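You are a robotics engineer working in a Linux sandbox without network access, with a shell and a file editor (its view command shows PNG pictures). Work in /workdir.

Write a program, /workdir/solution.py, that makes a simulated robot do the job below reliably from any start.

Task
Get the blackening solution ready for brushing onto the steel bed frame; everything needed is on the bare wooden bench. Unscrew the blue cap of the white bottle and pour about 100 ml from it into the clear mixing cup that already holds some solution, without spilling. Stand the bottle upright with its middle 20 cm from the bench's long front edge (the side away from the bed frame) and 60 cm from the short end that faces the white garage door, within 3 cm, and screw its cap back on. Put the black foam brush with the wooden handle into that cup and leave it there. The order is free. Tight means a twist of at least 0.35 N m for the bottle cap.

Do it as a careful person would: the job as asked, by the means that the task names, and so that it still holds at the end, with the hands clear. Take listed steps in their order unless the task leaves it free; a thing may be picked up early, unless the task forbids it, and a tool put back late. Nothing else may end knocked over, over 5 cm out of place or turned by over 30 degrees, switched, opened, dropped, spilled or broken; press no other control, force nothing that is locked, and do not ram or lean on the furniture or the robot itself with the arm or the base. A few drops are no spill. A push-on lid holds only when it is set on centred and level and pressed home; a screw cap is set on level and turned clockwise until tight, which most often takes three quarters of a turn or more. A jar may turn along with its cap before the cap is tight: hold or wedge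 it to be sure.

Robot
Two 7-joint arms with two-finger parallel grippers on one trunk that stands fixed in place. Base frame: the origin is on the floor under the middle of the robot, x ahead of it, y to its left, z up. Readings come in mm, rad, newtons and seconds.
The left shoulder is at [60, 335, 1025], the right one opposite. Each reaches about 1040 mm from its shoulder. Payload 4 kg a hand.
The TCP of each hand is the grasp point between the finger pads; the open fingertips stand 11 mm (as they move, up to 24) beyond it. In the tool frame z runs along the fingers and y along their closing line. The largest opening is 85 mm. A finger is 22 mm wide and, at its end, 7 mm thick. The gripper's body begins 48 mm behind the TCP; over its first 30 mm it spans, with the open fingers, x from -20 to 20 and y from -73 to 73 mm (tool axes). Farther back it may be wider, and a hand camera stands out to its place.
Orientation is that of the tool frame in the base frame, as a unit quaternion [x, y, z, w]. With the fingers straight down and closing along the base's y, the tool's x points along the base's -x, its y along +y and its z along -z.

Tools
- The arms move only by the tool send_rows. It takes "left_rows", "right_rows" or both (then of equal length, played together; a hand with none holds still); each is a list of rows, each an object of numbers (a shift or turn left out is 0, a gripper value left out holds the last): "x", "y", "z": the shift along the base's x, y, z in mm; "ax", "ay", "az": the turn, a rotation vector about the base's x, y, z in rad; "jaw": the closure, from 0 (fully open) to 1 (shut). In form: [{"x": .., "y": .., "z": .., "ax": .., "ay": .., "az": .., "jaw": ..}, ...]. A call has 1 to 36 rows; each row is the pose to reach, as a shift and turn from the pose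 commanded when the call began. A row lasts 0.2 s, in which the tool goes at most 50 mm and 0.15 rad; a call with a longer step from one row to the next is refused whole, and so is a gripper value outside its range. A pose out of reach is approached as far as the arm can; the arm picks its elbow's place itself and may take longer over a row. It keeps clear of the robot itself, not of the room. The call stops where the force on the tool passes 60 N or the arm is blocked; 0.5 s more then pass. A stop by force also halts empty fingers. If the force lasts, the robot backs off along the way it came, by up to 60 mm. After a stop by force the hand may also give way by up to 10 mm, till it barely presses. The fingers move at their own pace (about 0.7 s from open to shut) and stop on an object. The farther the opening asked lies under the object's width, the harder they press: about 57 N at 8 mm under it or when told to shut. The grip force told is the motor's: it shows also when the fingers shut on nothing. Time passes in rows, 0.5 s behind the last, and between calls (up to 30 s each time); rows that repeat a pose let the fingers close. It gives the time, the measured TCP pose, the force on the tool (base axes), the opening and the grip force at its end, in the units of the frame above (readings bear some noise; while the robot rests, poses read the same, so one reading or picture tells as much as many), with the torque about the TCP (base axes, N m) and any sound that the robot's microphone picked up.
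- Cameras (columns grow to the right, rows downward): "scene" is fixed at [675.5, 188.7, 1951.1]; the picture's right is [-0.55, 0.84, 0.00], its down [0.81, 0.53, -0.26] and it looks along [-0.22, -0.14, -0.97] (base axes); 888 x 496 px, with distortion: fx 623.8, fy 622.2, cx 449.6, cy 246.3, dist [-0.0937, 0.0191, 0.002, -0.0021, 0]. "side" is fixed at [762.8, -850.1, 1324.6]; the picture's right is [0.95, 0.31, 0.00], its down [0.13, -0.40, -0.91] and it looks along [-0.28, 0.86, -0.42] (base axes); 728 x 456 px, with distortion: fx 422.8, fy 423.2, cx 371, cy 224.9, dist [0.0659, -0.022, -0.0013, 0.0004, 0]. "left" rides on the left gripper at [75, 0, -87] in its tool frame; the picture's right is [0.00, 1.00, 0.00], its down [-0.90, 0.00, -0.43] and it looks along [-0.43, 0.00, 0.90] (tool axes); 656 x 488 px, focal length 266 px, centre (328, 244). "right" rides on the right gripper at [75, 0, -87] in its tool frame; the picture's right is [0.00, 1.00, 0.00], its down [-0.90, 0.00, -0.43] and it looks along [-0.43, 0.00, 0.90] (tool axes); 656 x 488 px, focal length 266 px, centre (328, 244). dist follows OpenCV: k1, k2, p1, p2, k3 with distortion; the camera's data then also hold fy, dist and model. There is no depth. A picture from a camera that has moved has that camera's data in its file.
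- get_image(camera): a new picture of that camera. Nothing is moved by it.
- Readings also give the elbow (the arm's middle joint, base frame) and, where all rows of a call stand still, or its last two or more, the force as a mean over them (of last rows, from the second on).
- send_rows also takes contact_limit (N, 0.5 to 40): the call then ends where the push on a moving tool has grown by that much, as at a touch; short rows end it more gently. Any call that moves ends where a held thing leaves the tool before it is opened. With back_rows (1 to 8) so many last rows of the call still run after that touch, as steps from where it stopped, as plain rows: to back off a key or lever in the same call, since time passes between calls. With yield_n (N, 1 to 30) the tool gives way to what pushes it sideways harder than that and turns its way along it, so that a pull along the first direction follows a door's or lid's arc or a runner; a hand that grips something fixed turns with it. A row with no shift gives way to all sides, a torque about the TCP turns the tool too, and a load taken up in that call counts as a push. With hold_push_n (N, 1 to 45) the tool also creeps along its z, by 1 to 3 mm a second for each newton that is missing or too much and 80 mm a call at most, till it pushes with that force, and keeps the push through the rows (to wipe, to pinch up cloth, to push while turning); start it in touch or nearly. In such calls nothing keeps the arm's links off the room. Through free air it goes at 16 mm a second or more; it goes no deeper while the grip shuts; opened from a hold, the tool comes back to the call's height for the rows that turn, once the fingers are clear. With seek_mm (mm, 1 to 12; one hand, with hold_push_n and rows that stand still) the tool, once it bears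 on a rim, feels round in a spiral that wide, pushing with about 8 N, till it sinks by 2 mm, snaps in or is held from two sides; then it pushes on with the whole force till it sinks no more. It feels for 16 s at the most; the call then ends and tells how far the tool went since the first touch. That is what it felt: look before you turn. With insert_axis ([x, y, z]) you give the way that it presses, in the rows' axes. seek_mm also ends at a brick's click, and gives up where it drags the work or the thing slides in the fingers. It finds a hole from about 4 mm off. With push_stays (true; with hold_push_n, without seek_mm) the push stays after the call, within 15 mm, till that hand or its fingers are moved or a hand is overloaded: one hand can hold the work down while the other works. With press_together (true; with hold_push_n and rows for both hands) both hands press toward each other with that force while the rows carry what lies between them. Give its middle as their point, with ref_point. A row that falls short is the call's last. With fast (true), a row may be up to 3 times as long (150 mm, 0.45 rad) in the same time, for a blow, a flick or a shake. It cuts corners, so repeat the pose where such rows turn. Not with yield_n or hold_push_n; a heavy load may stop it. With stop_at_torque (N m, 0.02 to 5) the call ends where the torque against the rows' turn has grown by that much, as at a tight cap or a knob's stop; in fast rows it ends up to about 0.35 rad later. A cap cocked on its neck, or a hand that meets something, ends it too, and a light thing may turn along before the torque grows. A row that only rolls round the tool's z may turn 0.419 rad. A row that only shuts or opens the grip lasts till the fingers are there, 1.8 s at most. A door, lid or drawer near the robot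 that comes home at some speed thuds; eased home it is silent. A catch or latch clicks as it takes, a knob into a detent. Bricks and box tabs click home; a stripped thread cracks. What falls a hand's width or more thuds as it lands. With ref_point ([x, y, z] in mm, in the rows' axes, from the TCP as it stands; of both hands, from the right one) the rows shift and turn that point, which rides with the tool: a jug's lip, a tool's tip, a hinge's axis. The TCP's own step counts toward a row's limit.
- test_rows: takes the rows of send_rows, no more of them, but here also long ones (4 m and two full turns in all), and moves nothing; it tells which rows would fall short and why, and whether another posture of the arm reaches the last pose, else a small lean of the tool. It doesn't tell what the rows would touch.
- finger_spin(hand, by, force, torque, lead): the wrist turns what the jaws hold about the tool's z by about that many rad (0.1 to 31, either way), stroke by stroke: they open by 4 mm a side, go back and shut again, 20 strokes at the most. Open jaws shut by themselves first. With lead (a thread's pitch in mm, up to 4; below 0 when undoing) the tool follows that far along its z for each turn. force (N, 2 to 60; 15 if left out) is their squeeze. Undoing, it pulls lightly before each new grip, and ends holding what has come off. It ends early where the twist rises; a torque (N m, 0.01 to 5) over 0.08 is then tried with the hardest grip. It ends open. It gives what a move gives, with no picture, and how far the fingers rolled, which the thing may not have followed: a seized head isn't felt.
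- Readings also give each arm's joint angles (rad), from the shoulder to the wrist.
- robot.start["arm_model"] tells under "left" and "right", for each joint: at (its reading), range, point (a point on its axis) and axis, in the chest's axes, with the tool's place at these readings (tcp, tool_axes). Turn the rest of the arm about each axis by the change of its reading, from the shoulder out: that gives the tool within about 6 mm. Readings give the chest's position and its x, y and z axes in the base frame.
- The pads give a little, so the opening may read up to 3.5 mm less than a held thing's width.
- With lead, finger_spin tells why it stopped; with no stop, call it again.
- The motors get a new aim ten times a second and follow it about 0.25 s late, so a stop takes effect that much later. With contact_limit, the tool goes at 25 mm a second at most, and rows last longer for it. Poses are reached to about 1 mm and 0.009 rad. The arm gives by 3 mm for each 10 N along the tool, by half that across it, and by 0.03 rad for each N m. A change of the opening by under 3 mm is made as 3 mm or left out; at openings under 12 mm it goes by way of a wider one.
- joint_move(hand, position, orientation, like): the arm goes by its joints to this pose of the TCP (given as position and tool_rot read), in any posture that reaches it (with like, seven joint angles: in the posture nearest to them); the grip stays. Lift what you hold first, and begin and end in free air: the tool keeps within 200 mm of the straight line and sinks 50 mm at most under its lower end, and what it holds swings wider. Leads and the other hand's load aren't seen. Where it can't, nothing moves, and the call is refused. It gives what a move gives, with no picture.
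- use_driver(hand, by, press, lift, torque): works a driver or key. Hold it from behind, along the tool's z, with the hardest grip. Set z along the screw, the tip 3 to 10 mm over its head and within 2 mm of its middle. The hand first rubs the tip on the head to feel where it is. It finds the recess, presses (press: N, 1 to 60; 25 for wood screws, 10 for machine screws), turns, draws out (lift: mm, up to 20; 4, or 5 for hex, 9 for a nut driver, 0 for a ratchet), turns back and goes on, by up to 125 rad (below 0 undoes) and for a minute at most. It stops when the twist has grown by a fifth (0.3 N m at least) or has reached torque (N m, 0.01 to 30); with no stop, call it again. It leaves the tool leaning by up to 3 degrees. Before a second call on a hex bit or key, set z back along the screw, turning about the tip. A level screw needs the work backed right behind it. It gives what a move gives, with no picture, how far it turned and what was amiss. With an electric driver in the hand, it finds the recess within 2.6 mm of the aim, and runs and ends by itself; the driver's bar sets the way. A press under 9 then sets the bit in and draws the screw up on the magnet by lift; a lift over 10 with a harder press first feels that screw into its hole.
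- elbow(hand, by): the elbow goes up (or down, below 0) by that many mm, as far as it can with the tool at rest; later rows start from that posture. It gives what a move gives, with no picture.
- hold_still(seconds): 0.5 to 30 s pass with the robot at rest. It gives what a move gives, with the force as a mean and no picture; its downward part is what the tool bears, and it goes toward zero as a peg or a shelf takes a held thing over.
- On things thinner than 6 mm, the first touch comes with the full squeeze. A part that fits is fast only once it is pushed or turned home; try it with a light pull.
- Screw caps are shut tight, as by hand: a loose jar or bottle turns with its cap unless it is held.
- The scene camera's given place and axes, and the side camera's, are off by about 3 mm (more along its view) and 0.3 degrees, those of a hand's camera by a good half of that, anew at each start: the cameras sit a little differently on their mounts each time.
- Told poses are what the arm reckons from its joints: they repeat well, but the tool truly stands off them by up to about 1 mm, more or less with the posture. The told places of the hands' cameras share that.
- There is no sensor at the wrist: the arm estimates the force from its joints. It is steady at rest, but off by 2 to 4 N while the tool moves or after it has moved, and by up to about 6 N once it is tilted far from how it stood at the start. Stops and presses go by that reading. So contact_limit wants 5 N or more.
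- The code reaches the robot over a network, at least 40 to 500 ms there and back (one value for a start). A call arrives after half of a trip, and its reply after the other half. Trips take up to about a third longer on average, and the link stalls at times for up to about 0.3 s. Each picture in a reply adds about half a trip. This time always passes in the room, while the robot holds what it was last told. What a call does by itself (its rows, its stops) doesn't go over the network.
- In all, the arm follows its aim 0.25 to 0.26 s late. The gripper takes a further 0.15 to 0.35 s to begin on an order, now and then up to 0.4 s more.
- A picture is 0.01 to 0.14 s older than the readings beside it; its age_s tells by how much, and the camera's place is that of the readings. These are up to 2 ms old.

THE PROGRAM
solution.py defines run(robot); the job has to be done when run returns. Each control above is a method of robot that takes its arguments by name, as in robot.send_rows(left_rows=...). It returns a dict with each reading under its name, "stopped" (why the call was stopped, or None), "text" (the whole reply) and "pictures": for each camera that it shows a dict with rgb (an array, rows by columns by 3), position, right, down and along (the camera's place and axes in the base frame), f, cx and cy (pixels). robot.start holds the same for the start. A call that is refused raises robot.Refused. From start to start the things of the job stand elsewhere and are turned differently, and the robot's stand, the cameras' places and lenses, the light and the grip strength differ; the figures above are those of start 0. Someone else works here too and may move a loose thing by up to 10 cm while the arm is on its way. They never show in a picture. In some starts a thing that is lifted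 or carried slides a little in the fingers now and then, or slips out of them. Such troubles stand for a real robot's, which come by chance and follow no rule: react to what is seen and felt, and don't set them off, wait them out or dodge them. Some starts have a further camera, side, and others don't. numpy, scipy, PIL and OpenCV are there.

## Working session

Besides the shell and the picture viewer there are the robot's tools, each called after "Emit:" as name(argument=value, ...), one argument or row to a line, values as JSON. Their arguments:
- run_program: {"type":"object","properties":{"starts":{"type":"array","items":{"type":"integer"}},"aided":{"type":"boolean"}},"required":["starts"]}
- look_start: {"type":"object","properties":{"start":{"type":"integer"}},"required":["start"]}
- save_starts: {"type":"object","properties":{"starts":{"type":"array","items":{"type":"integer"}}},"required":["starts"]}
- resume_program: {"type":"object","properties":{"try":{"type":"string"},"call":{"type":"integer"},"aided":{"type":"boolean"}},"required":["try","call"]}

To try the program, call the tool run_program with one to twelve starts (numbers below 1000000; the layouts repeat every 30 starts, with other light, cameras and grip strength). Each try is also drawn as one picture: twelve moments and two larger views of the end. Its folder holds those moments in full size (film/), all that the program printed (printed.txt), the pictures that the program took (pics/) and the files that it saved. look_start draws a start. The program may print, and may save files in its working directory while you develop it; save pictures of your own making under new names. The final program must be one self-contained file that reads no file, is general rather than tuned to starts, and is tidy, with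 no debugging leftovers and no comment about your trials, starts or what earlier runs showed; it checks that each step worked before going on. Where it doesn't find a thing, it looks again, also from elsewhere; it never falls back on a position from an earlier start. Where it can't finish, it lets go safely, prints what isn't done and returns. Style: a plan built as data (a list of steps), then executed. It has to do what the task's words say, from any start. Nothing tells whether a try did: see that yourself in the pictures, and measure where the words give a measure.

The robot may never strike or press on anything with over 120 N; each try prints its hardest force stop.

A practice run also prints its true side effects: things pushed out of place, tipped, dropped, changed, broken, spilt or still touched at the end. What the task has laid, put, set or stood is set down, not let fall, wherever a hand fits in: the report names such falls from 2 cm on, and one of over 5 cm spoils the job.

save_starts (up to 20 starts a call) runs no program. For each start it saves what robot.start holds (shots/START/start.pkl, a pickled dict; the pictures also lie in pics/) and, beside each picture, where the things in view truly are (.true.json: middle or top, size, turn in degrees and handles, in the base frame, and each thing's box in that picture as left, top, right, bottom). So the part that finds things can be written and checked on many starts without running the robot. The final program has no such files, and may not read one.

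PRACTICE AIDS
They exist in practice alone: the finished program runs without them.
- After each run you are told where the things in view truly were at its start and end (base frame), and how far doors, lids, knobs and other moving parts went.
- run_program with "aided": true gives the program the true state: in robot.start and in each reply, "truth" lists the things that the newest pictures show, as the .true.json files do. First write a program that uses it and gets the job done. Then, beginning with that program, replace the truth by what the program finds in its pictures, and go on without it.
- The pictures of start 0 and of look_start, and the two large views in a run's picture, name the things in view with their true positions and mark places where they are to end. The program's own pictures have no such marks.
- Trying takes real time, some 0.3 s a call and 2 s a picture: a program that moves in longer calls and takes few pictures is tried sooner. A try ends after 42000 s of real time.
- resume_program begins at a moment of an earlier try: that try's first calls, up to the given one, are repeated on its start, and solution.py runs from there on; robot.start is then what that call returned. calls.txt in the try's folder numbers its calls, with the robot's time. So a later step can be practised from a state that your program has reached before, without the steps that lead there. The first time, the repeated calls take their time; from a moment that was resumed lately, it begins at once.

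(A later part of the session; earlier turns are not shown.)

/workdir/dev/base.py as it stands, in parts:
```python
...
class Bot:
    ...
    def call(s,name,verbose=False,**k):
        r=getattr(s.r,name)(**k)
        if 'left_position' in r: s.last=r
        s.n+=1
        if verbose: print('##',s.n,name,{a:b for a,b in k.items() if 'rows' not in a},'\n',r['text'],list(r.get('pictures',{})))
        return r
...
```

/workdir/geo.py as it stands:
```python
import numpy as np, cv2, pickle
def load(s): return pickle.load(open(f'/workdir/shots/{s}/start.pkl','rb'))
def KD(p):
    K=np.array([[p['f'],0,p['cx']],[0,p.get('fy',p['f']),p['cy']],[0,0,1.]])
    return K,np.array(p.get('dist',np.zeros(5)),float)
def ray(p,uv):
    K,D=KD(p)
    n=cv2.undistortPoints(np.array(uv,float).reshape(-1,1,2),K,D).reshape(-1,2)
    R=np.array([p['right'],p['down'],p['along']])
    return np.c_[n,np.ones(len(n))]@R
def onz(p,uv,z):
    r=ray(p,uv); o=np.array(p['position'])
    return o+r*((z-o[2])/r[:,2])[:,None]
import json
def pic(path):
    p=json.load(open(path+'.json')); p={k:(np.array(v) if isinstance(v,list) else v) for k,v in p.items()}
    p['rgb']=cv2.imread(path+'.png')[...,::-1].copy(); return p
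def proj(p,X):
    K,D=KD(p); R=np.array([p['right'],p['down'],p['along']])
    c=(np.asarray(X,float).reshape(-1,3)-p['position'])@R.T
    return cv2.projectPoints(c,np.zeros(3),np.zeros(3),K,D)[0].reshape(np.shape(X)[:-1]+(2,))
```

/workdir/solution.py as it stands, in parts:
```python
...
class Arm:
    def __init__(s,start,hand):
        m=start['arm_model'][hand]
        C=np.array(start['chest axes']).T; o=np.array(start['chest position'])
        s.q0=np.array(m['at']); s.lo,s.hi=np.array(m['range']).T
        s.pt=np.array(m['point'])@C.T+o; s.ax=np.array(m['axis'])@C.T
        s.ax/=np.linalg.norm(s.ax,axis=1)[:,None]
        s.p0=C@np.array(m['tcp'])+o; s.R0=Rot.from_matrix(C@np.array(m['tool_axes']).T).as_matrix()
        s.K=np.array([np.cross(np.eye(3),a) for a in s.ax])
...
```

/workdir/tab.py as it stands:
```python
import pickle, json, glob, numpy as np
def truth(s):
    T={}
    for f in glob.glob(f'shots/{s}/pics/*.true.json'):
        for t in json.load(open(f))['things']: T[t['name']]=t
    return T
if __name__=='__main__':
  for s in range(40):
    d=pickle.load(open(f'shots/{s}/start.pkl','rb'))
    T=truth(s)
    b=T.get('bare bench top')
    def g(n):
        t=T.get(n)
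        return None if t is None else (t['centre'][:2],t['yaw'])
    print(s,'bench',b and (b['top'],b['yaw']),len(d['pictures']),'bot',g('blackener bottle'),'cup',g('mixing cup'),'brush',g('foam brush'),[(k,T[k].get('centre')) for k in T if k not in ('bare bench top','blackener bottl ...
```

View /workdir/pics/z.png

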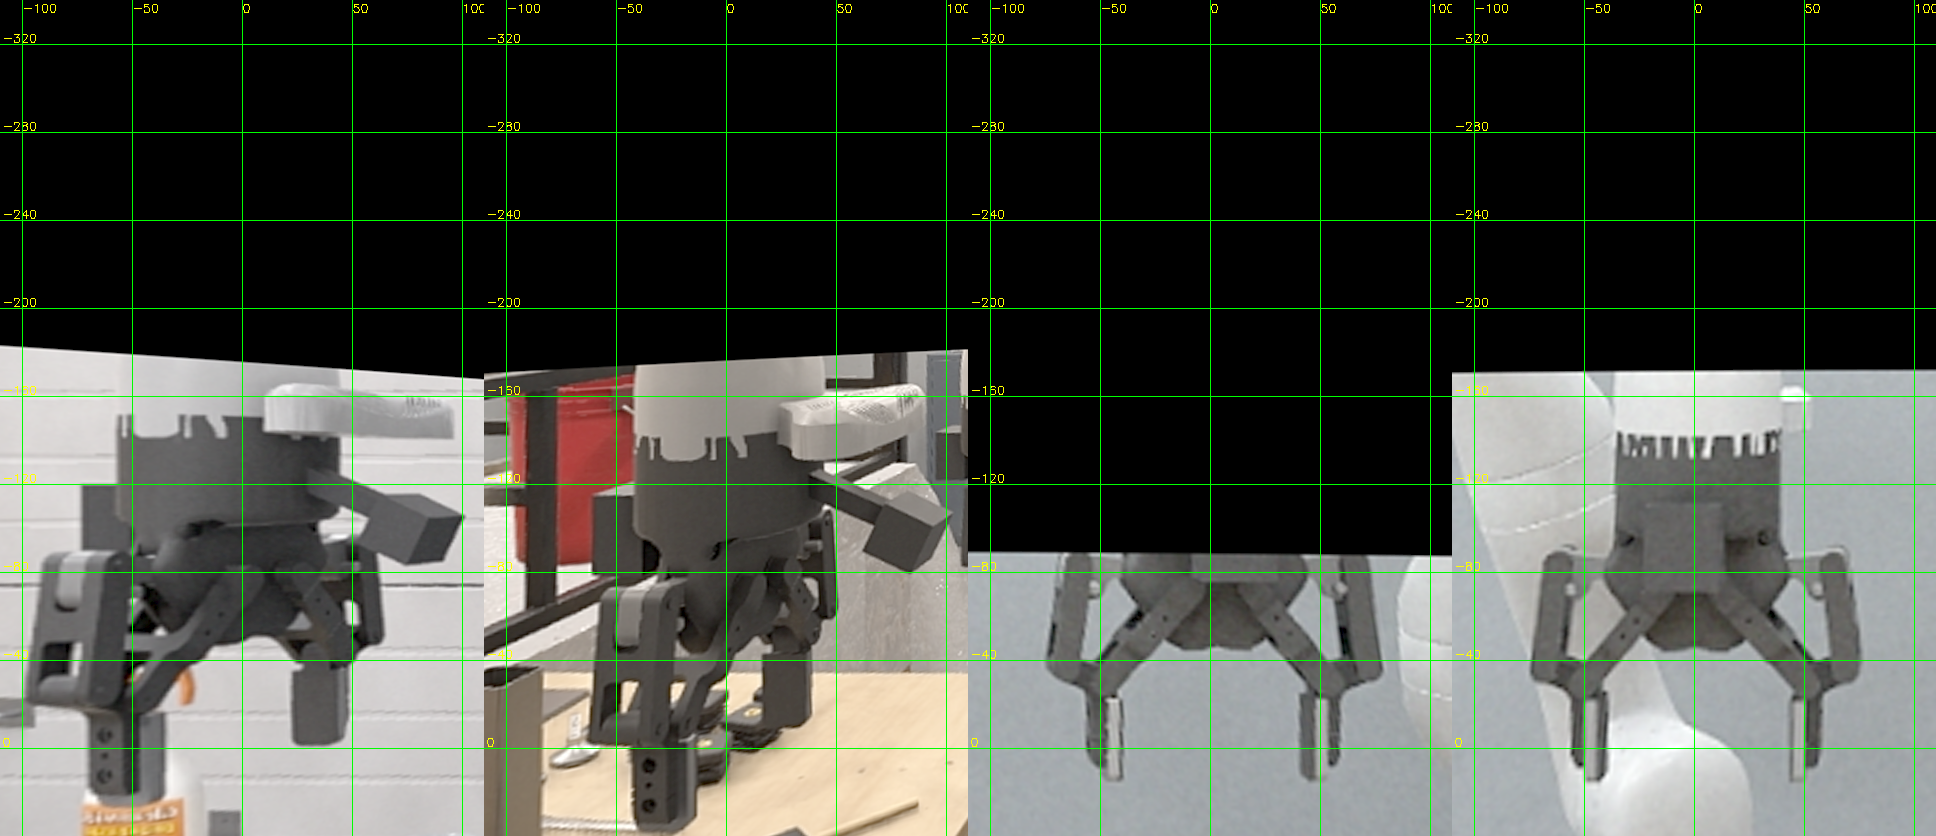

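```bash
cd /workdir
python3 - <<'E'
from geo import *
def cyl(p,c,rad,s=6):
    o=p['position']; a0=np.arctan2(o[1]-c[1],o[0]-c[0])
    a,h=np.meshgrid(np.arange(-50,50,1/s)/42,np.arange(130,-8,-1/s))
    r=rad(h); X=np.stack([c[0]+r*np.cos(a0+a),c[1]+r*np.sin(a0+a),800+h],-1)
    uv=proj(p,X).astype(np.float32)
    im=cv2.remap(p['rgb'],uv[...,0],uv[...,1],cv2.INTER_CUBIC)[...,::-1].copy()
    im=cv2.convertScaleAbs(im,alpha=1.5)
    for zz in range(0,130,10):
        y=int((130-zz)*s); cv2.line(im,(0,y),(40,y),(0,255,0),1); cv2.putText(im,str(zz),(2,y-2),0,0.4,(0,255,255),1)
    return im
def unwrap(p,c,s=6,W=56):
    o=p['position']; d=np.r_[c-o[:2],0]; D=np.linalg.norm(d); d/=D; n=np.array([d[1],-d[0],0])
    r,z=np.meshgrid(np.arange(-W,W,1/s),np.arange(930,792,-1/s))
    X=np.r_[c,0]+n*(r*np.sqrt(1-(r/D)**2))[...,None]-d*(r*r/D)[...,None]+z[...,None]*[0,0,1]
    uv=proj(p,X).astype(np.float32)
    im=cv2.remap(p['rgb'],uv[...,0],uv[...,1],cv2.INTER_CUBIC)[...,::-1].copy()
    im=cv2.convertScaleAbs(im,alpha=1.5)
    for zz in range(800,930,20):
        cv2.line(im,(0,int((930-zz)*s)),(2*W*s,int((930-zz)*s)),(0,255,0),1); cv2.putText(im,str(zz-800),(2,int((930-zz)*s)-2),0,0.4,(0,255,255),1)
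    for rr in (-50,-40,40,50): cv2.line(im,((rr+W)*s,0),((rr+W)*s,im.shape[0]),(0,255,0),1)
    return im
P='runs/005_start0/pics/'; c=np.array([563,337.])
rad=lambda h:38+9.5*h/124
ims=[unwrap(pic(P+'045_right'),c),cyl(pic(P+'045_right'),c,rad),cyl(pic(P+'047_right'),c,rad)]
top=np.hstack(ims)
p=pic('runs/004_start0/pics/030_right'); s=6
a,b=np.meshgrid(np.arange(-100,100,1/s),np.arange(-35,35,1/s)); y=np.radians(-143)
X=np.stack([607+a*np.cos(y)-b*np.sin(y),-312+a*np.sin(y)+b*np.cos(y),a*0+810],-1)
uv=proj(p,X).astype(np.float32); im=cv2.remap(p['rgb'],uv[...,0],uv[...,1],cv2.INTER_CUBIC)[...,::-1].copy()
for aa in range(-80,100,20): cv2.line(im,((aa+100)*s,0),((aa+100)*s,30),(0,255,0),1); cv2.putText(im,str(aa),((aa+100)*s,42),0,0.5,(0,0,255),1)
bot=np.zeros((im.shape[0],top.shape[1],3),np.uint8); bot[:,:im.shape[1]]=im
cv2.imwrite('pics/z.png',np.vstack([top,bot]))
d=load(0)['pictures']['scene']; print(onz(d,[(561,78),(700,273),(753,175)],740))
E
```

```text
[[-50.60339462   5.20381931 740.        ]
 [173.10981823 464.88603933 740.        ]
 [-83.01077632 465.2551255  740.        ]]
```

View /workdir/pics/z.png

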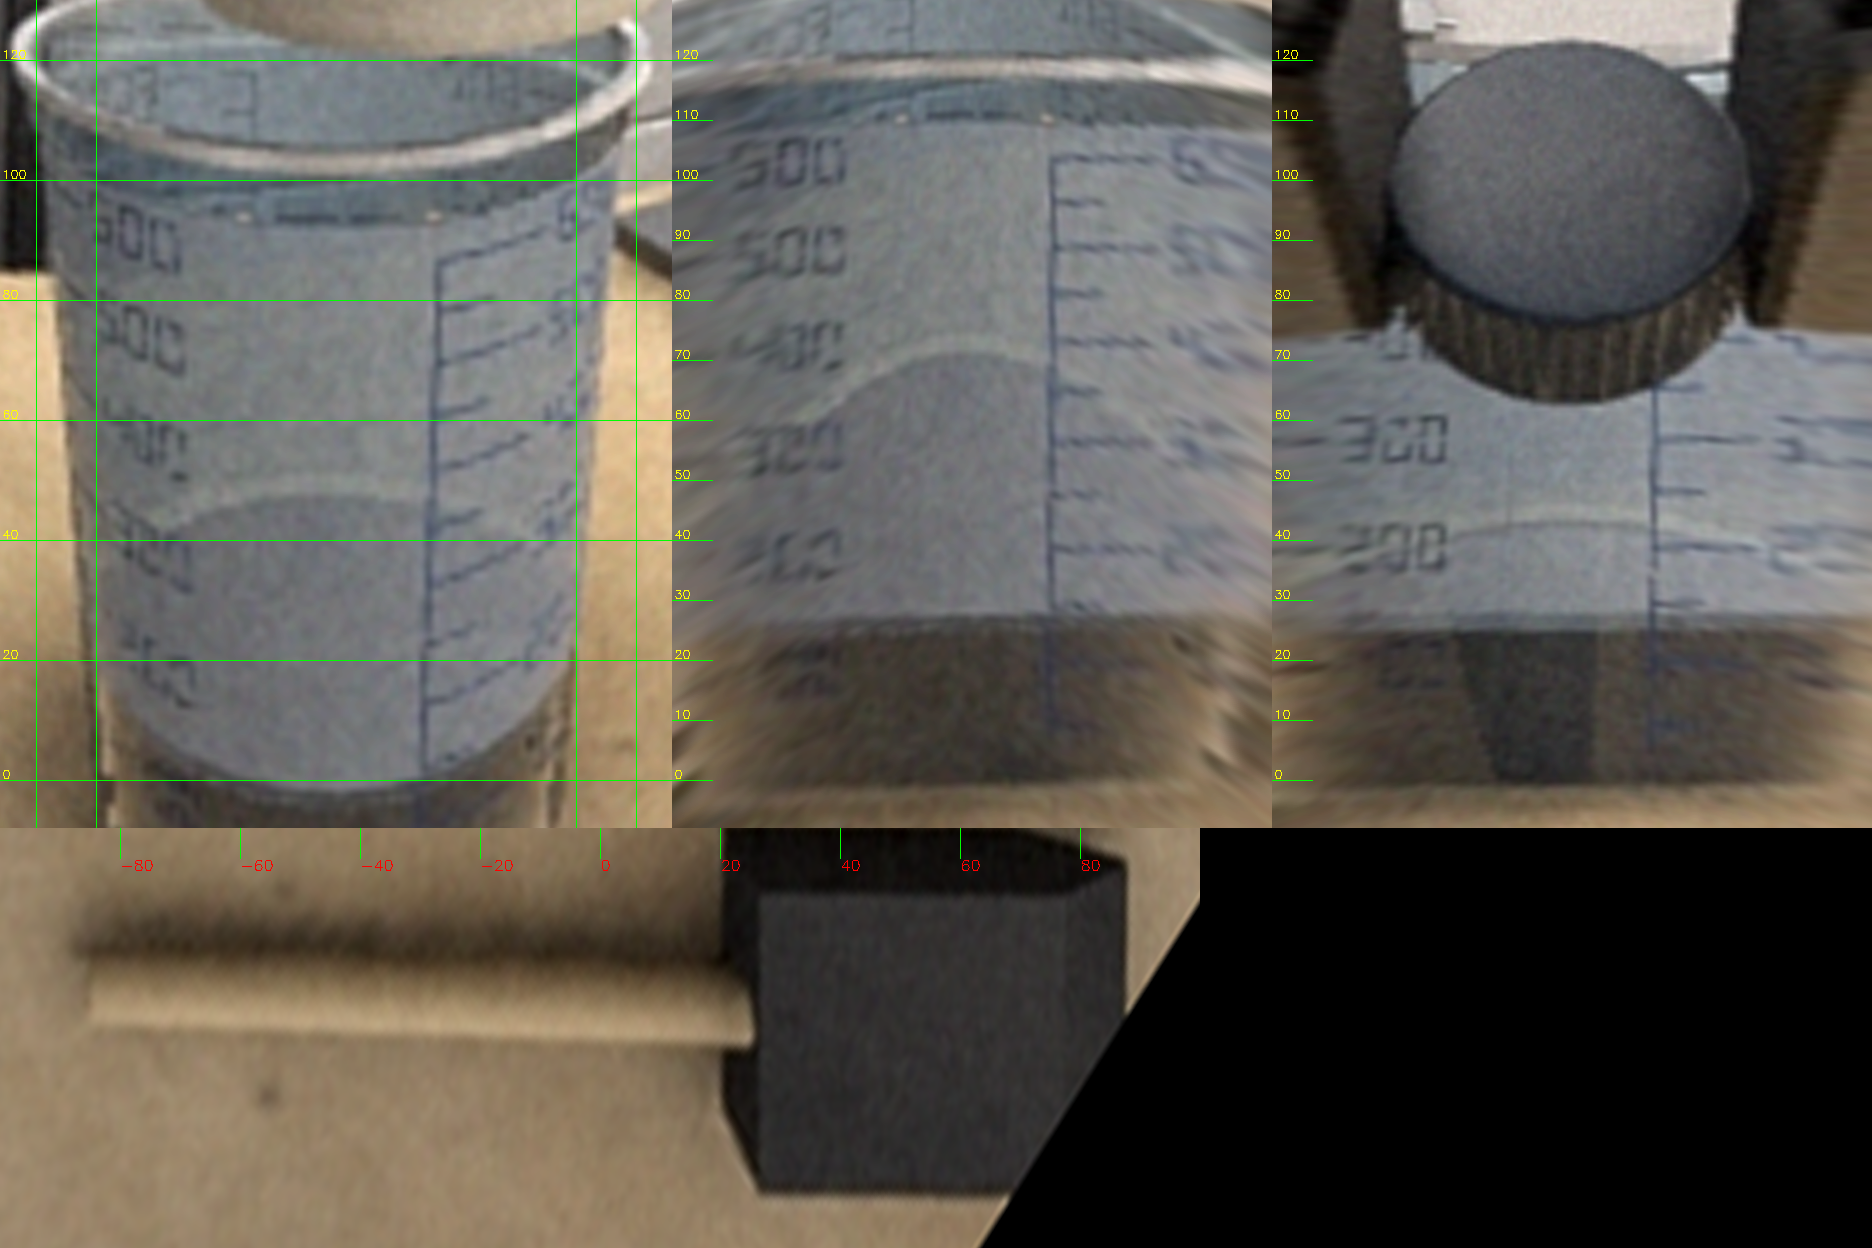

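```bash
cd /workdir
mkdir -p src; cat > src/a_head.py <<'E'
"""Gets the blackening solution ready: uncap the bottle, pour 100 ml, cap it, stand it in its place, put the brush in.

The left hand holds the bottle from the side. The right hand works the cap, watches the level in the cup with its
camera while the left one pours, and handles the brush. Lengths are in mm and angles in rad, in the base frame.
"""
from collections import namedtuple

import cv2
import numpy as np
from scipy import ndimage
from scipy.optimize import least_squares
from scipy.spatial.transform import Rotation

# What is asked.
POUR_ML = 100.0
GOAL_FROM_FRONT, GOAL_FROM_END = 200.0, 600.0
CAP_TWIST = 0.55

# The things. Outlines are (height, radius).
BENCH_TOP = 800.0
BOTTLE = np.array([(0, 36), (120, 36), (137, 30), (150, 14.2), (168, 13.3)])
BOTTLE_RADIUS, NECK_TOP, NECK_RADIUS = 36.0, 168.0, 13.3
CAP_TOP, CAP_HEIGHT, CAP_RADIUS = 171.0, 16.0, 16.5
CUP = np.array([(0, 38.5), (60, 43.5), (118, 49.0)])
RIM_HEIGHT, RIM_RADIUS = 122.0, 51.0
BRUSH_LENGTH, FOAM_LENGTH, FOAM_WIDTH, FOAM_HEIGHT, HANDLE_RADIUS = 175.0, 65.0, 50.0, 16.0, 5.5

UP = np.array([0.0, 0.0, 1.0])
rad = np.radians


class Trouble(Exception):
    """A step did not work."""


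# ---------------------------------------------------------------- geometry

def norm(v):
    return np.linalg.norm(v, axis=-1)


def heading(yaw):
    yaw = np.asarray(yaw, float)
    return np.stack([np.cos(yaw), np.sin(yaw), np.zeros_like(yaw)], -1)


def wrap(angle):
    return (angle + np.pi) % (2 * np.pi) - np.pi


def turn(axis, angle):
    """Rotation matrices about unit axes; both arguments broadcast."""
    v = np.asarray(axis, float) * np.asarray(angle, float)[..., None]
    return Rotation.from_rotvec(v.reshape(-1, 3)).as_matrix().reshape(v.shape + (3,))


def turn_vector(R):
    return Rotation.from_matrix(R.reshape(-1, 3, 3)).as_rotvec().reshape(R.shape[:-1])


def apply(R, v):
    return (R @ np.asarray(v, float)[..., None])[..., 0]


def tool_axes(yaw, pitch, roll=0.0):
    """The tool pointing toward yaw, pitch below level; unrolled, its camera is on top."""
    return turn(UP, yaw) @ turn((0, 1, 0), np.pi / 2 + np.asarray(pitch)) @ turn(UP, np.pi + np.asarray(roll))


def on_bench(xy, height=0.0):
    xy = np.asarray(xy, float)[..., :2]
    return np.concatenate([xy, np.zeros_like(xy[..., :1])], -1) + (BENCH_TOP + np.asarray(height))[..., None] * UP


def grid(*axes):
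    """All combinations of the values, one flat array for each axis."""
    return [a.ravel() for a in np.meshgrid(*axes, indexing="ij")]


def place_balls(balls, p, R):
    """Balls (x, y, z, radius) of a body, with that body at the poses p, R."""
    centres = p[..., None, :] + balls[:, :3] @ np.swapaxes(R, -1, -2)
    return np.concatenate([centres, np.broadcast_to(balls[:, 3:], centres.shape[:-1] + (1,))], -1)


def finger_reach(opening):
    """How far the fingertips stand beyond the TCP."""
    return np.sqrt(57.15 ** 2 - (opening / 2 - 5.2) ** 2) - 32.3


def hand_balls(opening, fingers=True):
    """The hand and wrist as balls in the tool frame."""
    half, tip = opening / 2, finger_reach(opening)
    balls = [(0, 0, -70, 26), (0, 0, -104, 40), (0, 0, -140, 43), (80, 0, -101, 22), (-46, 0, -101, 24),
             (0, 0, -185, 48), (0, 0, -230, 48), (0, 0, -270, 50), (0, 0, -310, 58)]
    for s in (-1, 1):
        balls += [(64, 26 * s, -153, 24), (0, (half + 15) * s, tip - 56, 21), (0, (38 + 0.4 * half) * s, -76, 22)]
        if fingers:
            balls += [(0, (half + 4) * s, tip - 9, 12), (0, (half + 6) * s, tip - 29, 13)]
    return np.array(balls, float)
E
cat > src/b_arm.py <<'E'


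class Arm:
    """One arm's kinematics, from the model that the robot tells."""

    def __init__(self, start, name):
        model = start["arm_model"][name]
        axes, chest = np.array(start["chest axes"]), np.array(start["chest position"])
        self.zero = np.array(model["at"])
        self.limit = np.array(model["range"])[:, 1]
        self.points = np.array(model["point"]) @ axes + chest
        self.axes = np.array(model["axis"]) @ axes
        self.axes /= norm(self.axes)[:, None]
        self.tcp = np.array(model["tcp"]) @ axes + chest
        self.tool = Rotation.from_matrix((np.array(model["tool_axes"]) @ axes).T).as_matrix()
        self.shoulder = np.append(self.points[0, :2], self.points[1, 2])
        links = np.diff([self.points[1], self.points[3], self.points[5], self.tcp], axis=0)
        self.lengths = norm(links)
        self.sense = np.ones(7)
        self.sense[::2] = np.sign(np.sum(self.axes[::2] * np.vstack([UP, links]), 1))

    def forward(self, q):
        """TCP, tool axes and elbow at these joint angles."""
        R, shift = np.eye(3), np.zeros(3)
        for j in range(7):
            point = apply(R, self.points[j]) + shift
            if j == 3:
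                elbow = point
            R = R @ turn(self.axes[j], q[..., j] - self.zero[j])
            shift = point - apply(R, self.points[j])
        return apply(R, self.tcp) + shift, R @ self.tool, elbow

    def solve(self, p, R):
        """Joint angles with the elbow up, the elbow, and the ease: how far (mm) the pose is from any limit."""
        upper, fore, tool = self.lengths
        span = p - tool * R[..., 2] - self.shoulder
        length = norm(span)
        q1 = np.arctan2(span[..., 1], span[..., 0])
        q4 = np.arccos(np.clip((length ** 2 - upper ** 2 - fore ** 2) / (2 * upper * fore), -1, 1))
        q2 = np.arctan2(norm(span[..., :2]), span[..., 2]) - np.arctan2(fore * np.sin(q4), upper + fore * np.cos(q4))
        M = np.swapaxes(turn(UP, q1) @ turn((0, 1, 0), q2 + q4), -1, -2) @ R @ turn(UP, np.pi)
        bend = np.where(M[..., 0, 2] < 0, -1.0, 1.0)
        q5 = np.arctan2(bend * M[..., 1, 2], bend * M[..., 0, 2])
        q6 = bend * np.arccos(np.clip(M[..., 2, 2], -1, 1))
        q7 = np.arctan2(bend * M[..., 2, 1], -bend * M[..., 2, 0])
        q = np.stack([q1, q2, np.zeros_like(q1), q4, q5, q6, q7], -1) * self.sense
        elbow = self.shoulder + upper * (np.sin(q2)[..., None] * heading(q1) + np.cos(q2)[..., None] * UP)
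        ease = np.minimum(1.5 * (upper + fore - length), 150 * (self.limit - np.abs(q)).min(-1))
        return q, elbow, ease

    def balls(self, p, R, elbow, hand):
        """The hand's balls at these poses, with the forearm and the upper arm."""
        wrist = p - self.lengths[2] * R[..., 2]
        share = np.array([0.25, 0.5, 0.75, 1.0])[:, None]
        centres = np.concatenate([wrist[..., None, :] + share * (elbow - wrist)[..., None, :],
                                  elbow[..., None, :] + 0.8 * share * (self.shoulder - elbow)[..., None, :]], -2)
        links = np.concatenate([centres, np.full(centres.shape[:-1] + (1,), 60.0)], -1)
        return np.concatenate([place_balls(hand, p, R), links], -2)


class Bench:
    """The bench top: its front corner on the garage door's side, and the direction away from its front edge."""

    def __init__(self, corner, yaw):
        self.corner, self.yaw = np.asarray(corner, float), yaw
        self.axes = np.array([heading(yaw)[:2], heading(yaw - np.pi / 2)[:2]])

    def point(self, from_front, from_end):
        return self.corner + np.stack([from_front, from_end], -1) @ self.axes

    def measure(self, xy):
        """Distances from the front edge and from the end."""
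        return (np.asarray(xy)[..., :2] - self.corner) @ self.axes.T


class Room:
    """What the arms have to keep clear of: the bench, the clutter on it and the things of the job."""
    CELL, FIRST, SHAPE = 10.0, np.array([-100.0, -200.0, 0.0]), (75, 170, 50)

    def __init__(self, bench, heights):
        self.bench = bench
        levels = np.arange(self.SHAPE[2]) * self.CELL
        self.distance = ndimage.distance_transform_edt(levels >= heights[..., None]) * self.CELL - self.CELL / 2
        self.bottle = self.cup = self.brush = self.cap = None

    @classmethod
    def cells(cls, bench):
        """The bench points that the clutter's heights belong to."""
        index = np.indices(cls.SHAPE[:2]) * cls.CELL
        return bench.point(index[0] + cls.FIRST[0], index[1] + cls.FIRST[1])

    def posts(self, skip):
        """The things of the job as upright cylinders (x, y, radius, height)."""
        posts = []
        if self.bottle is not None and "bottle" not in skip:
            posts += [(*self.bottle, BOTTLE_RADIUS, 140), (*self.bottle, CAP_RADIUS, CAP_TOP)]
        if self.cup is not None and "cup" not in skip:
            posts += [(*self.cup, RIM_RADIUS + 2, RIM_HEIGHT + 2)]
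        if self.cap is not None and "cap" not in skip:
            posts += [(*self.cap, CAP_RADIUS, CAP_HEIGHT)]
        if self.brush is not None and "brush" not in skip:
            for along, radius in ((-78, 10), (-58, 10), (-38, 10), (-18, 10), (2, 10), (42, 31), (68, 31)):
                posts += [(*(self.brush[:2] + along * heading(self.brush[2])[:2]), radius, FOAM_HEIGHT)]
        return posts

    def clearance(self, balls, skip=()):
        """The least gap between each set of balls and the room, leaving out what skip names."""
        flat, height = self.bench.measure(balls), balls[..., 2] - BENCH_TOP
        index = (np.concatenate([flat, height[..., None]], -1) - self.FIRST) / self.CELL
        gap = ndimage.map_coordinates(self.distance, np.moveaxis(index, -1, 0), order=1, mode="nearest")
        if "bench" not in skip:
            gap = np.minimum(gap, np.hypot(norm(np.minimum(flat, 0)), np.maximum(height, 0)))
        for x, y, radius, top in self.posts(skip):
            side, above = norm(balls[..., :2] - (x, y)) - radius, height - top
            outside = np.hypot(np.maximum(side, 0), np.maximum(above, 0))
            gap = np.minimum(gap, outside + np.minimum(np.maximum(side, above), 0))
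        return (gap - balls[..., 3]).min(-1)


def gap_between(balls, others):
    """The least gap between each set of balls and one other set."""
    gap = np.full(balls.shape[:-2], np.inf)
    for other in others:
        gap = np.minimum(gap, (norm(balls[..., :3] - other[:3]) - balls[..., 3] - other[3]).min(-1))
    return gap
E
cat > dev/t2.py <<'E'
import sys; sys.path.insert(0,'/workdir')
exec(open('/workdir/src/a_head.py').read()+open('/workdir/src/b_arm.py').read())
from geo import load
np.set_printoptions(precision=3,suppress=True,linewidth=150)
st=load(0)
for h,p,quat,q in (('left',[486.0,12.7,874.7],[0.759,-0.103,0.637,0.084],[1.023,1.072,-0.045,2.388,-0.773,-1.651,-0.19]),('right',[602.0,-18.7,1059.8],[0.94,0.341,-0.002,0.001],[0.518,0.864,-0.003,0.48,0.005,1.801,0.175]),('right',[601.5,-19.8,1029.6],[-0.06,0.998,-0.003,-0.006],[0.379,0.895,-0.534,0.59,0.412,1.731,2.592])):
    A=Arm(st,h); R=Rotation.from_quat(quat).as_matrix(); s=A.solve(np.array(p),R); print(A.lengths,s,q); f=A.forward(s[0]); print(f[0]-p,turn_vector(f[1]@R.T)); print(A.forward(np.array(q))[0]-p)
print(tool_axes(0.,0.), tool_axes(0.,np.pi/2), finger_reach(np.array([85,68.5,33,10,0])))
E
python3 dev/t2.py
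```

```text
[420.762 314.456 309.5  ] (array([ 1.064,  1.068,  0.   ,  2.388, -0.784, -1.618, -0.22 ]), array([ 239.133,    7.769, 1227.573]), np.float64(21.35211943476021)) [1.023, 1.072, -0.045, 2.388, -0.773, -1.651, -0.19]
[-1.008 -0.869  0.025] [-0. -0. -0.]
[-0.164 -0.482 -0.608]
[420.759 314.489 309.502] (array([ 0.522,  0.864, -0.   ,  0.478,  0.001,  1.804,  0.174]), array([ 337.436, -170.415, 1298.017]), np.float64(30.73381756238075)) [0.518, 0.864, -0.003, 0.48, 0.005, 1.801, 0.175]
[-0.821  1.073 -0.028] [ 0.  0. -0.]
[ 0.784 -0.831 -0.642]
[420.759 314.489 309.502] (array([ 0.52 ,  0.848, -0.   ,  0.607,  0.   ,  1.699,  2.741]), array([ 334.022, -173.012, 1302.919]), np.float64(46.929385025100025)) [0.379, 0.895, -0.534, 0.59, 0.412, 1.731, 2.592]
[-0.709  1.063 -0.021] [ 0.  0. -0.]
[ 0.395 -0.009 -0.21 ]
[[-0. -0.  1.]
 [ 0. -1.  0.]
 [ 1.  0.  0.]] [[ 1.  0.  0.]
 [ 0. -1.  0.]
 [ 0.  0. -1.]] [10.999 16.916 23.722 24.85  24.613]
```

```bash
cd /workdir; cat > src/c_view.py <<'E'


# ---------------------------------------------------------------- seeing

def ramp(value, low, high):
    return np.clip((value - low) / (high - low), 0, 1)


class View:
    """One picture with its camera. Colours are scaled so that the bench's wood always looks the same."""
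    WOOD = np.array([205.0, 176.0, 134.0])

    def __init__(self, picture):
        self.origin = np.array(picture["position"], float)
        self.axes = np.array([picture["right"], picture["down"], picture["along"]], float)
        self.focal = np.array([picture["f"], picture.get("fy", picture["f"])], float)
        self.centre = np.array([picture["cx"], picture["cy"]], float) - 0.5
        self.lens = np.array(picture.get("dist", np.zeros(5)), float)
        rgb = cv2.GaussianBlur(np.asarray(picture["rgb"], np.float32), (0, 0), 0.7)
        self.size = np.array(rgb.shape[1::-1])
        warmth = (rgb[..., 0] - rgb[..., 2]) / (rgb.sum(2) + 1)
        woody = rgb[(warmth > 0.08) & (warmth < 0.22) & (rgb[..., 0] > 90) & (rgb[..., 1] > 0.74 * rgb[..., 0])]
        if len(woody) > 4000:
            rgb = rgb * (self.WOOD / np.median(woody[woody[:, 0] >= np.median(woody[:, 0])], 0)).astype(np.float32)
        self.rgb = rgb
        self.light = rgb.mean(2)
        self.warmth = (rgb[..., 0] - rgb[..., 2]) / (rgb.sum(2) + 30)

    def project(self, points):
        """Pixels of points; those behind the camera or far outside its view come out as -1000."""
        c = (np.asarray(points) - self.origin) @ self.axes.T
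        x, y = np.moveaxis(c[..., :2] / np.maximum(c[..., 2:], 1e-3), -1, 0)
        r2 = np.minimum(x * x + y * y, 9.0)
        k1, k2, p1, p2, k3 = self.lens
        gain = 1 + r2 * (k1 + r2 * (k2 + r2 * k3))
        bent = np.stack([x * gain + 2 * p1 * x * y + p2 * (r2 + 2 * x * x),
                         y * gain + 2 * p2 * x * y + p1 * (r2 + 2 * y * y)], -1)
        return np.where((r2 < 3.5)[..., None], bent * self.focal + self.centre, -1000.0)

    def inside(self, pixels, margin=1):
        return np.all((pixels >= margin) & (pixels <= self.size - 1 - margin), -1)

    @staticmethod
    def at(image, pixels):
        """The image's values at the pixels, 0 outside it."""
        flat = np.asarray(pixels, np.float32).reshape(-1, 2)
        rows = np.concatenate([flat, np.zeros((-len(flat) % 1024, 2), np.float32)]).reshape(-1, 1024, 2)
        values = cv2.remap(image, rows, None, cv2.INTER_LINEAR).reshape((-1,) + image.shape[2:])
        return values[:len(flat)].reshape(pixels.shape[:-1] + image.shape[2:])

    def sample(self, image, points):
        return self.at(image, self.project(points))
E
cat > dev/lib.py <<'E'
import sys, glob, json, pickle, time; sys.path.insert(0,'/workdir')
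_src=''.join(open(f).read() for f in sorted(glob.glob('/workdir/src/*.py')))
open('/tmp/all.py','w').write(_src)
exec(compile(_src,'/tmp/all.py','exec'))
from geo import load, pic
from tab import truth
np.set_printoptions(precision=2,suppress=True,linewidth=170)
E
cat > dev/t3.py <<'E'
from lib import *
a=np.linspace(0,2*np.pi,16,endpoint=False)
for s in list(range(0,40,2)):
    d=load(s); T=truth(s); v=View(d['pictures']['scene'])
    def c(P): x=np.median(v.sample(v.rgb,P).reshape(-1,3),0); return '%3d %5.2f'%(x.mean(),(x[0]-x[2])/(x.sum()+30))
    b=np.array(T['blackener bottle']['centre'],float); u=np.array(T['mixing cup']['centre'],float); r=T['foam brush']; h=heading(rad(r['yaw'])); rc=np.array(r['centre'],float)
    print(s,'cap',c(on_bench(b+4*heading(a),171)),'| sh',c(on_bench(b+27*heading(a),140)),'| liq',c(on_bench(u+20*heading(a),27)),'| foam',c(on_bench(rc+55*h+10*heading(a),16)),'| floor',c(on_bench(np.array([420,-500,0])+10*heading(a))),'| plate',c(on_bench(np.array(T.get('bare bench top',{'top':[905,-115,0]})['top'])+[-89,175,0]+10*heading(a))), 'gain',(v.rgb.mean((0,1))/d['pictures']['scene']['rgb'].mean((0,1))))
E
cd dev; python3 t3.py
```

```text
Traceback (most recent call last):
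  File "/workdir/dev/t3.py", line 6, in <module>
    b=np.array(T['blackener bottle']['centre'],float); u=np.array(T['mixing cup']['centre'],float); r=T['foam brush']; h=heading(rad(r['yaw'])); rc=np.array(r['centre'],float)
               ~^^^^^^^^^^^^^^^^^^^^
KeyError: 'blackener bottle'
```

```bash
cd /workdir; sed -i "s#f'shots/#f'/workdir/shots/#g" tab.py; cd dev; python3 t3.py
```

```text
0 cap  90 -0.06 | sh 194  0.05 | liq  38 -0.12 | foam  66  0.02 | floor  96  0.03 | plate 135  0.01 gain [1.05 1.04 1.02]
2 cap  87 -0.08 | sh 196  0.05 | liq  48 -0.07 | foam  64  0.02 | floor  93  0.02 | plate 135  0.02 gain [0.95 0.91 0.81]
4 cap  90 -0.07 | sh 180  0.06 | liq  40 -0.12 | foam  69  0.02 | floor  87  0.03 | plate 136  0.02 gain [0.89 0.85 0.76]
6 cap  88 -0.07 | sh 176  0.05 | liq  36 -0.12 | foam  65  0.02 | floor  95  0.02 | plate 122  0.01 gain [0.98 0.96 0.89]
8 cap  95 -0.06 | sh 199  0.05 | liq  44 -0.10 | foam  64  0.02 | floor  82  0.02 | plate 134  0.02 gain [1.05 0.99 0.93]
10 cap 102 -0.05 | sh 187  0.05 | liq  39 -0.11 | foam  68  0.03 | floor  87  0.02 | plate 134  0.01 gain [0.86 0.86 0.81]
12 cap  96 -0.05 | sh 192  0.05 | liq  37 -0.13 | foam  66  0.03 | floor  89  0.03 | plate 135  0.02 gain [0.95 0.96 0.92]
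14 cap  90 -0.08 | sh 184  0.04 | liq  35 -0.14 | foam  66  0.02 | floor  90  0.02 | plate 139  0.01 gain [1.15 1.07 0.97]
16 cap  84 -0.08 | sh 175  0.04 | liq  40 -0.10 | foam  64  0.03 | floor  94  0.03 | plate 134  0.02 gain [0.98 1.02 1.  ]
18 cap  89 -0.07 | sh 159  0.05 | liq  39 -0.12 | foam  67  0.03 | floor  85  0.03 | plate 138  0.02 gain [0.97 0.95 0.91]
20 cap  78 -0.09 | sh 194  0.05 | liq 104  0.02 | foam  67  0.02 | floor  89  0.02 | plate 129  0.01 gain [1.04 1.01 0.94]
22 cap  98 -0.07 | sh 195  0.04 | liq  38 -0.14 | foam  65  0.01 | floor 102  0.01 | plate 131  0.00 gain [1.05 0.98 0.88]
24 cap  82 -0.08 | sh 176  0.05 | liq  38 -0.11 | foam  65  0.03 | floor  90  0.03 | plate 136  0.02 gain [1.09 1.08 1.04]
26 cap  91 -0.06 | sh 182  0.04 | liq  38 -0.13 | foam  62  0.02 | floor  88  0.03 | plate 137  0.01 gain [1.07 1.05 1.  ]
28 cap 101 -0.05 | sh 192  0.05 | liq  41 -0.11 | foam  68  0.03 | floor  85  0.03 | plate 134  0.02 gain [0.87 0.89 0.87]
30 cap 103 -0.05 | sh 186  0.05 | liq  37 -0.13 | foam  65  0.03 | floor  90  0.02 | plate 135  0.02 gain [0.94 0.97 0.95]
32 cap  89 -0.07 | sh 191  0.05 | liq  43 -0.09 | foam  64  0.03 | floor  85  0.03 | plate 129  0.01 gain [0.92 0.93 0.91]
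34 cap  95 -0.05 | sh 182  0.05 | liq  38 -0.11 | foam  67  0.03 | floor  85  0.03 | plate 135  0.02 gain [0.87 0.9  0.87]
36 cap  76 -0.09 | sh 180  0.04 | liq  73 -0.02 | foam  65  0.02 | floor  85  0.02 | plate 122  0.01 gain [1.03 0.98 0.91]
38 cap  84 -0.07 | sh 159  0.04 | liq  35 -0.13 | foam  67  0.02 | floor  90  0.02 | plate 134  0.02 gain [1.03 1.01 0.89]
```

```bash
cd /workdir; python3 - <<'E'
s=open('src/c_view.py').read()
s=s.replace('''        self.warmth = (rgb[..., 0] - rgb[..., 2]) / (rgb.sum(2) + 30)
''','''        self.warmth = warmth = (rgb[..., 0] - rgb[..., 2]) / (rgb.sum(2) + 30)
        self.wood = ramp(warmth, 0.085, 0.11) * ramp(warmth, 0.21, 0.18) * ramp(self.light, 95, 125)
        self.white = ramp(warmth, 0.105, 0.08) * ramp(warmth, -0.01, 0.015) * ramp(self.light, 90, 135)
        self.blue = ramp(warmth, 0.005, -0.035)
        self.dark = ramp(self.light, 100, 75) * ramp(warmth, -0.05, -0.02)
''')
open('src/c_view.py','w').write(s)
E
cat > src/d_find.py <<'E'


def most_agreeing(values, width):
    """Which of the values lie in the fullest window of that width."""
    order = np.sort(values)
    first = order[np.argmax(np.searchsorted(order, order + width) - np.arange(len(order)))]
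    return (values >= first) & (values <= first + width)


def find_bench(views):
    """The bench by its front edge and its left end, or None where the views don't show both."""
    step = 3.0
    cells = np.stack(np.meshgrid(np.arange(250, 1100, step), np.arange(-1000, 1100, step), indexing="ij"), -1)
    fronts, ends = [np.zeros((0, 2))], [np.zeros((0, 2))]
    for view in views:
        pixels = view.project(on_bench(cells))
        seen = view.inside(pixels)
        parts, count = ndimage.label(ndimage.binary_opening(view.at(view.wood, pixels) > 0.5, iterations=3))
        if count == 0:
            continue
        top = parts == 1 + np.argmax(np.bincount(parts.ravel())[1:])
        j = np.flatnonzero(top.any(0))
        i = top.argmax(0)[j]
        fronts.append(cells[i, j][(i > 4) & seen[i - 4, j]] - (step / 2, 0))
        i = np.flatnonzero(top.any(1))
        j = top.shape[1] - 1 - top[:, ::-1].argmax(1)[i]
        ends.append(cells[i, j][seen[i, np.minimum(j + 6, top.shape[1] - 1)]] + (0, step / 2))
    fronts, ends = np.vstack(fronts), np.vstack(ends)
    if len(fronts) < 150 or len(ends) < 30:
        return None
    yaw = max(rad(np.arange(-25, 25, 0.25)), key=lambda a: most_agreeing(fronts @ heading(a)[:2], 12).sum())
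    fronts = fronts[most_agreeing(fronts @ heading(yaw)[:2], 16)]
    yaw = -np.arctan(np.polyfit(fronts[:, 1], fronts[:, 0], 1)[0])
    back, left = heading(yaw)[:2], heading(yaw + np.pi / 2)[:2]
    front = np.mean(fronts @ back)
    ends = ends[(ends @ back < front + 300) & (ends @ left > np.percentile(fronts @ left, 99) - 30)] @ left
    if len(ends) < 25 or most_agreeing(ends, 16).sum() < 25:
        return None
    return Bench(front * back + ends[most_agreeing(ends, 16)].mean() * left, yaw)


def find_clutter(views, bench):
    """How high things may stand on each bench cell: up to where some view sees bare wood through it."""
    cells = Room.cells(bench)
    heights, covered = np.zeros(cells.shape[:2]), np.all(bench.measure(cells) > 15, -1)
    for level in np.arange(0, 221, 20.0):
        for view in views:
            covered &= view.sample(view.wood, on_bench(cells, level)) < 0.5
        covered = ndimage.binary_opening(covered, np.ones((2, 2)))
        heights[covered] = level + 20
    return heights
E
cat > dev/t4.py <<'E'
from lib import *
ims=[]
for s in range(40):
    d=load(s); T=truth(s); V={c:View(p) for c,p in d['pictures'].items()}
    t=time.time(); b=find_bench([V[c] for c in ('scene','left','right')]); t1=time.time()-t
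    tb=T.get('bare bench top') or truth(s%30).get('bare bench top')
    print(s,None if b is None else (b.corner-(np.array(tb['top'][:2])+[-400,665] if tb else 0),round(np.degrees(b.yaw),2)),round(t1,2), end=' | ' if s%2==0 else '\n')
    if b and s<24:
        h=find_clutter([V[c] for c in ('scene','left','right')],b); im=cv2.applyColorMap(h.astype(np.uint8),cv2.COLORMAP_JET); im=cv2.resize(im,None,fx=2.6,fy=2.6,interpolation=0); cv2.putText(im,str(s),(5,18),0,0.6,(255,255,255),1); ims.append(im)
while len(ims)%4: ims.append(ims[0]*0)
cv2.imwrite('../pics/z.png',np.vstack([np.hstack(ims[i:i+4]) for i in range(0,len(ims),4)]))
E
cd dev; python3 t4.py
```

```text
0 (array([-0.21, -1.34]), np.float64(-0.1)) 0.07 | 1 (array([-2.17,  1.43]), np.float64(0.12)) 0.05
2 (array([-0.57, -4.73]), np.float64(0.12)) 0.05 | 3 (array([ 0.77, -7.92]), np.float64(-0.09)) 0.05
4 (array([-54.69, -10.47]), np.float64(-0.1)) 0.05 | 5 (array([ 2.56, -5.76]), np.float64(-0.29)) 0.05
6 (array([ 0.96, -0.86]), np.float64(-0.04)) 0.05 | 7 (array([1.12, 5.08]), np.float64(0.02)) 0.05
8 (array([-1.21,  0.11]), np.float64(-0.09)) 0.05 | 9 (array([-1.76, -2.62]), np.float64(0.18)) 0.05
10 (array([6.57, 4.11]), np.float64(-0.41)) 0.05 | 11 (array([ 3.16, -1.48]), np.float64(-0.13)) 0.05
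12 (array([ 2.34, -2.55]), np.float64(-0.15)) 0.05 | 13 (array([-0.59,  3.57]), np.float64(-0.03)) 0.05
14 (array([3.84, 1.95]), np.float64(-0.13)) 0.05 | 15 (array([-0.88, -7.16]), np.float64(0.06)) 0.05
16 (array([ 4.45, -4.85]), np.float64(-0.07)) 0.05 | 17 (array([507.56, 545.66]), np.float64(-0.22)) 0.05
18 (array([503.4 , 551.33]), np.float64(0.04)) 0.05 | 19 (array([ 1.65, -4.25]), np.float64(0.09)) 0.05
20 (array([-2.09,  1.08]), np.float64(-0.02)) 0.05 | 21 (array([4.88, 1.26]), np.float64(-0.08)) 0.05
22 (array([-0.7 , -0.78]), np.float64(-0.23)) 0.05 | 23 (array([-0.66, -1.2 ]), np.float64(0.1)) 0.05
24 (array([-1.04, -0.76]), np.float64(0.14)) 0.05 | 25 (array([ 0.88, -1.99]), np.float64(-0.25)) 0.05
26 (array([ 2.82, -3.91]), np.float64(-0.09)) 0.05 | 27 (array([-2.28, -3.92]), np.float64(-0.04)) 0.05
28 (array([ 3.76, -2.25]), np.float64(-0.13)) 0.05 | 29 (array([-0.6 , -4.07]), np.float64(-0.15)) 0.05
30 (array([ 1.59, -4.16]), np.float64(0.13)) 0.05 | 31 (array([2.32, 0.35]), np.float64(-0.06)) 0.05
32 (array([2.78, 0.73]), np.float64(-0.03)) 0.05 | 33 (array([-1.53, -1.24]), np.float64(0.07)) 0.05
34 (array([ 1.31, -4.24]), np.float64(0.03)) 0.05 | 35 (array([ 2.79, -0.28]), np.float64(-0.2)) 0.05
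36 (array([ 0.13, -4.77]), np.float64(0.08)) 0.05 | 37 (array([ 3.08, -3.65]), np.float64(-0.09)) 0.05
38 (array([1.64, 3.92]), np.float64(0.02)) 0.05 | 39 (array([-0.24, -3.7 ]), np.float64(-0.12)) 0.05
```

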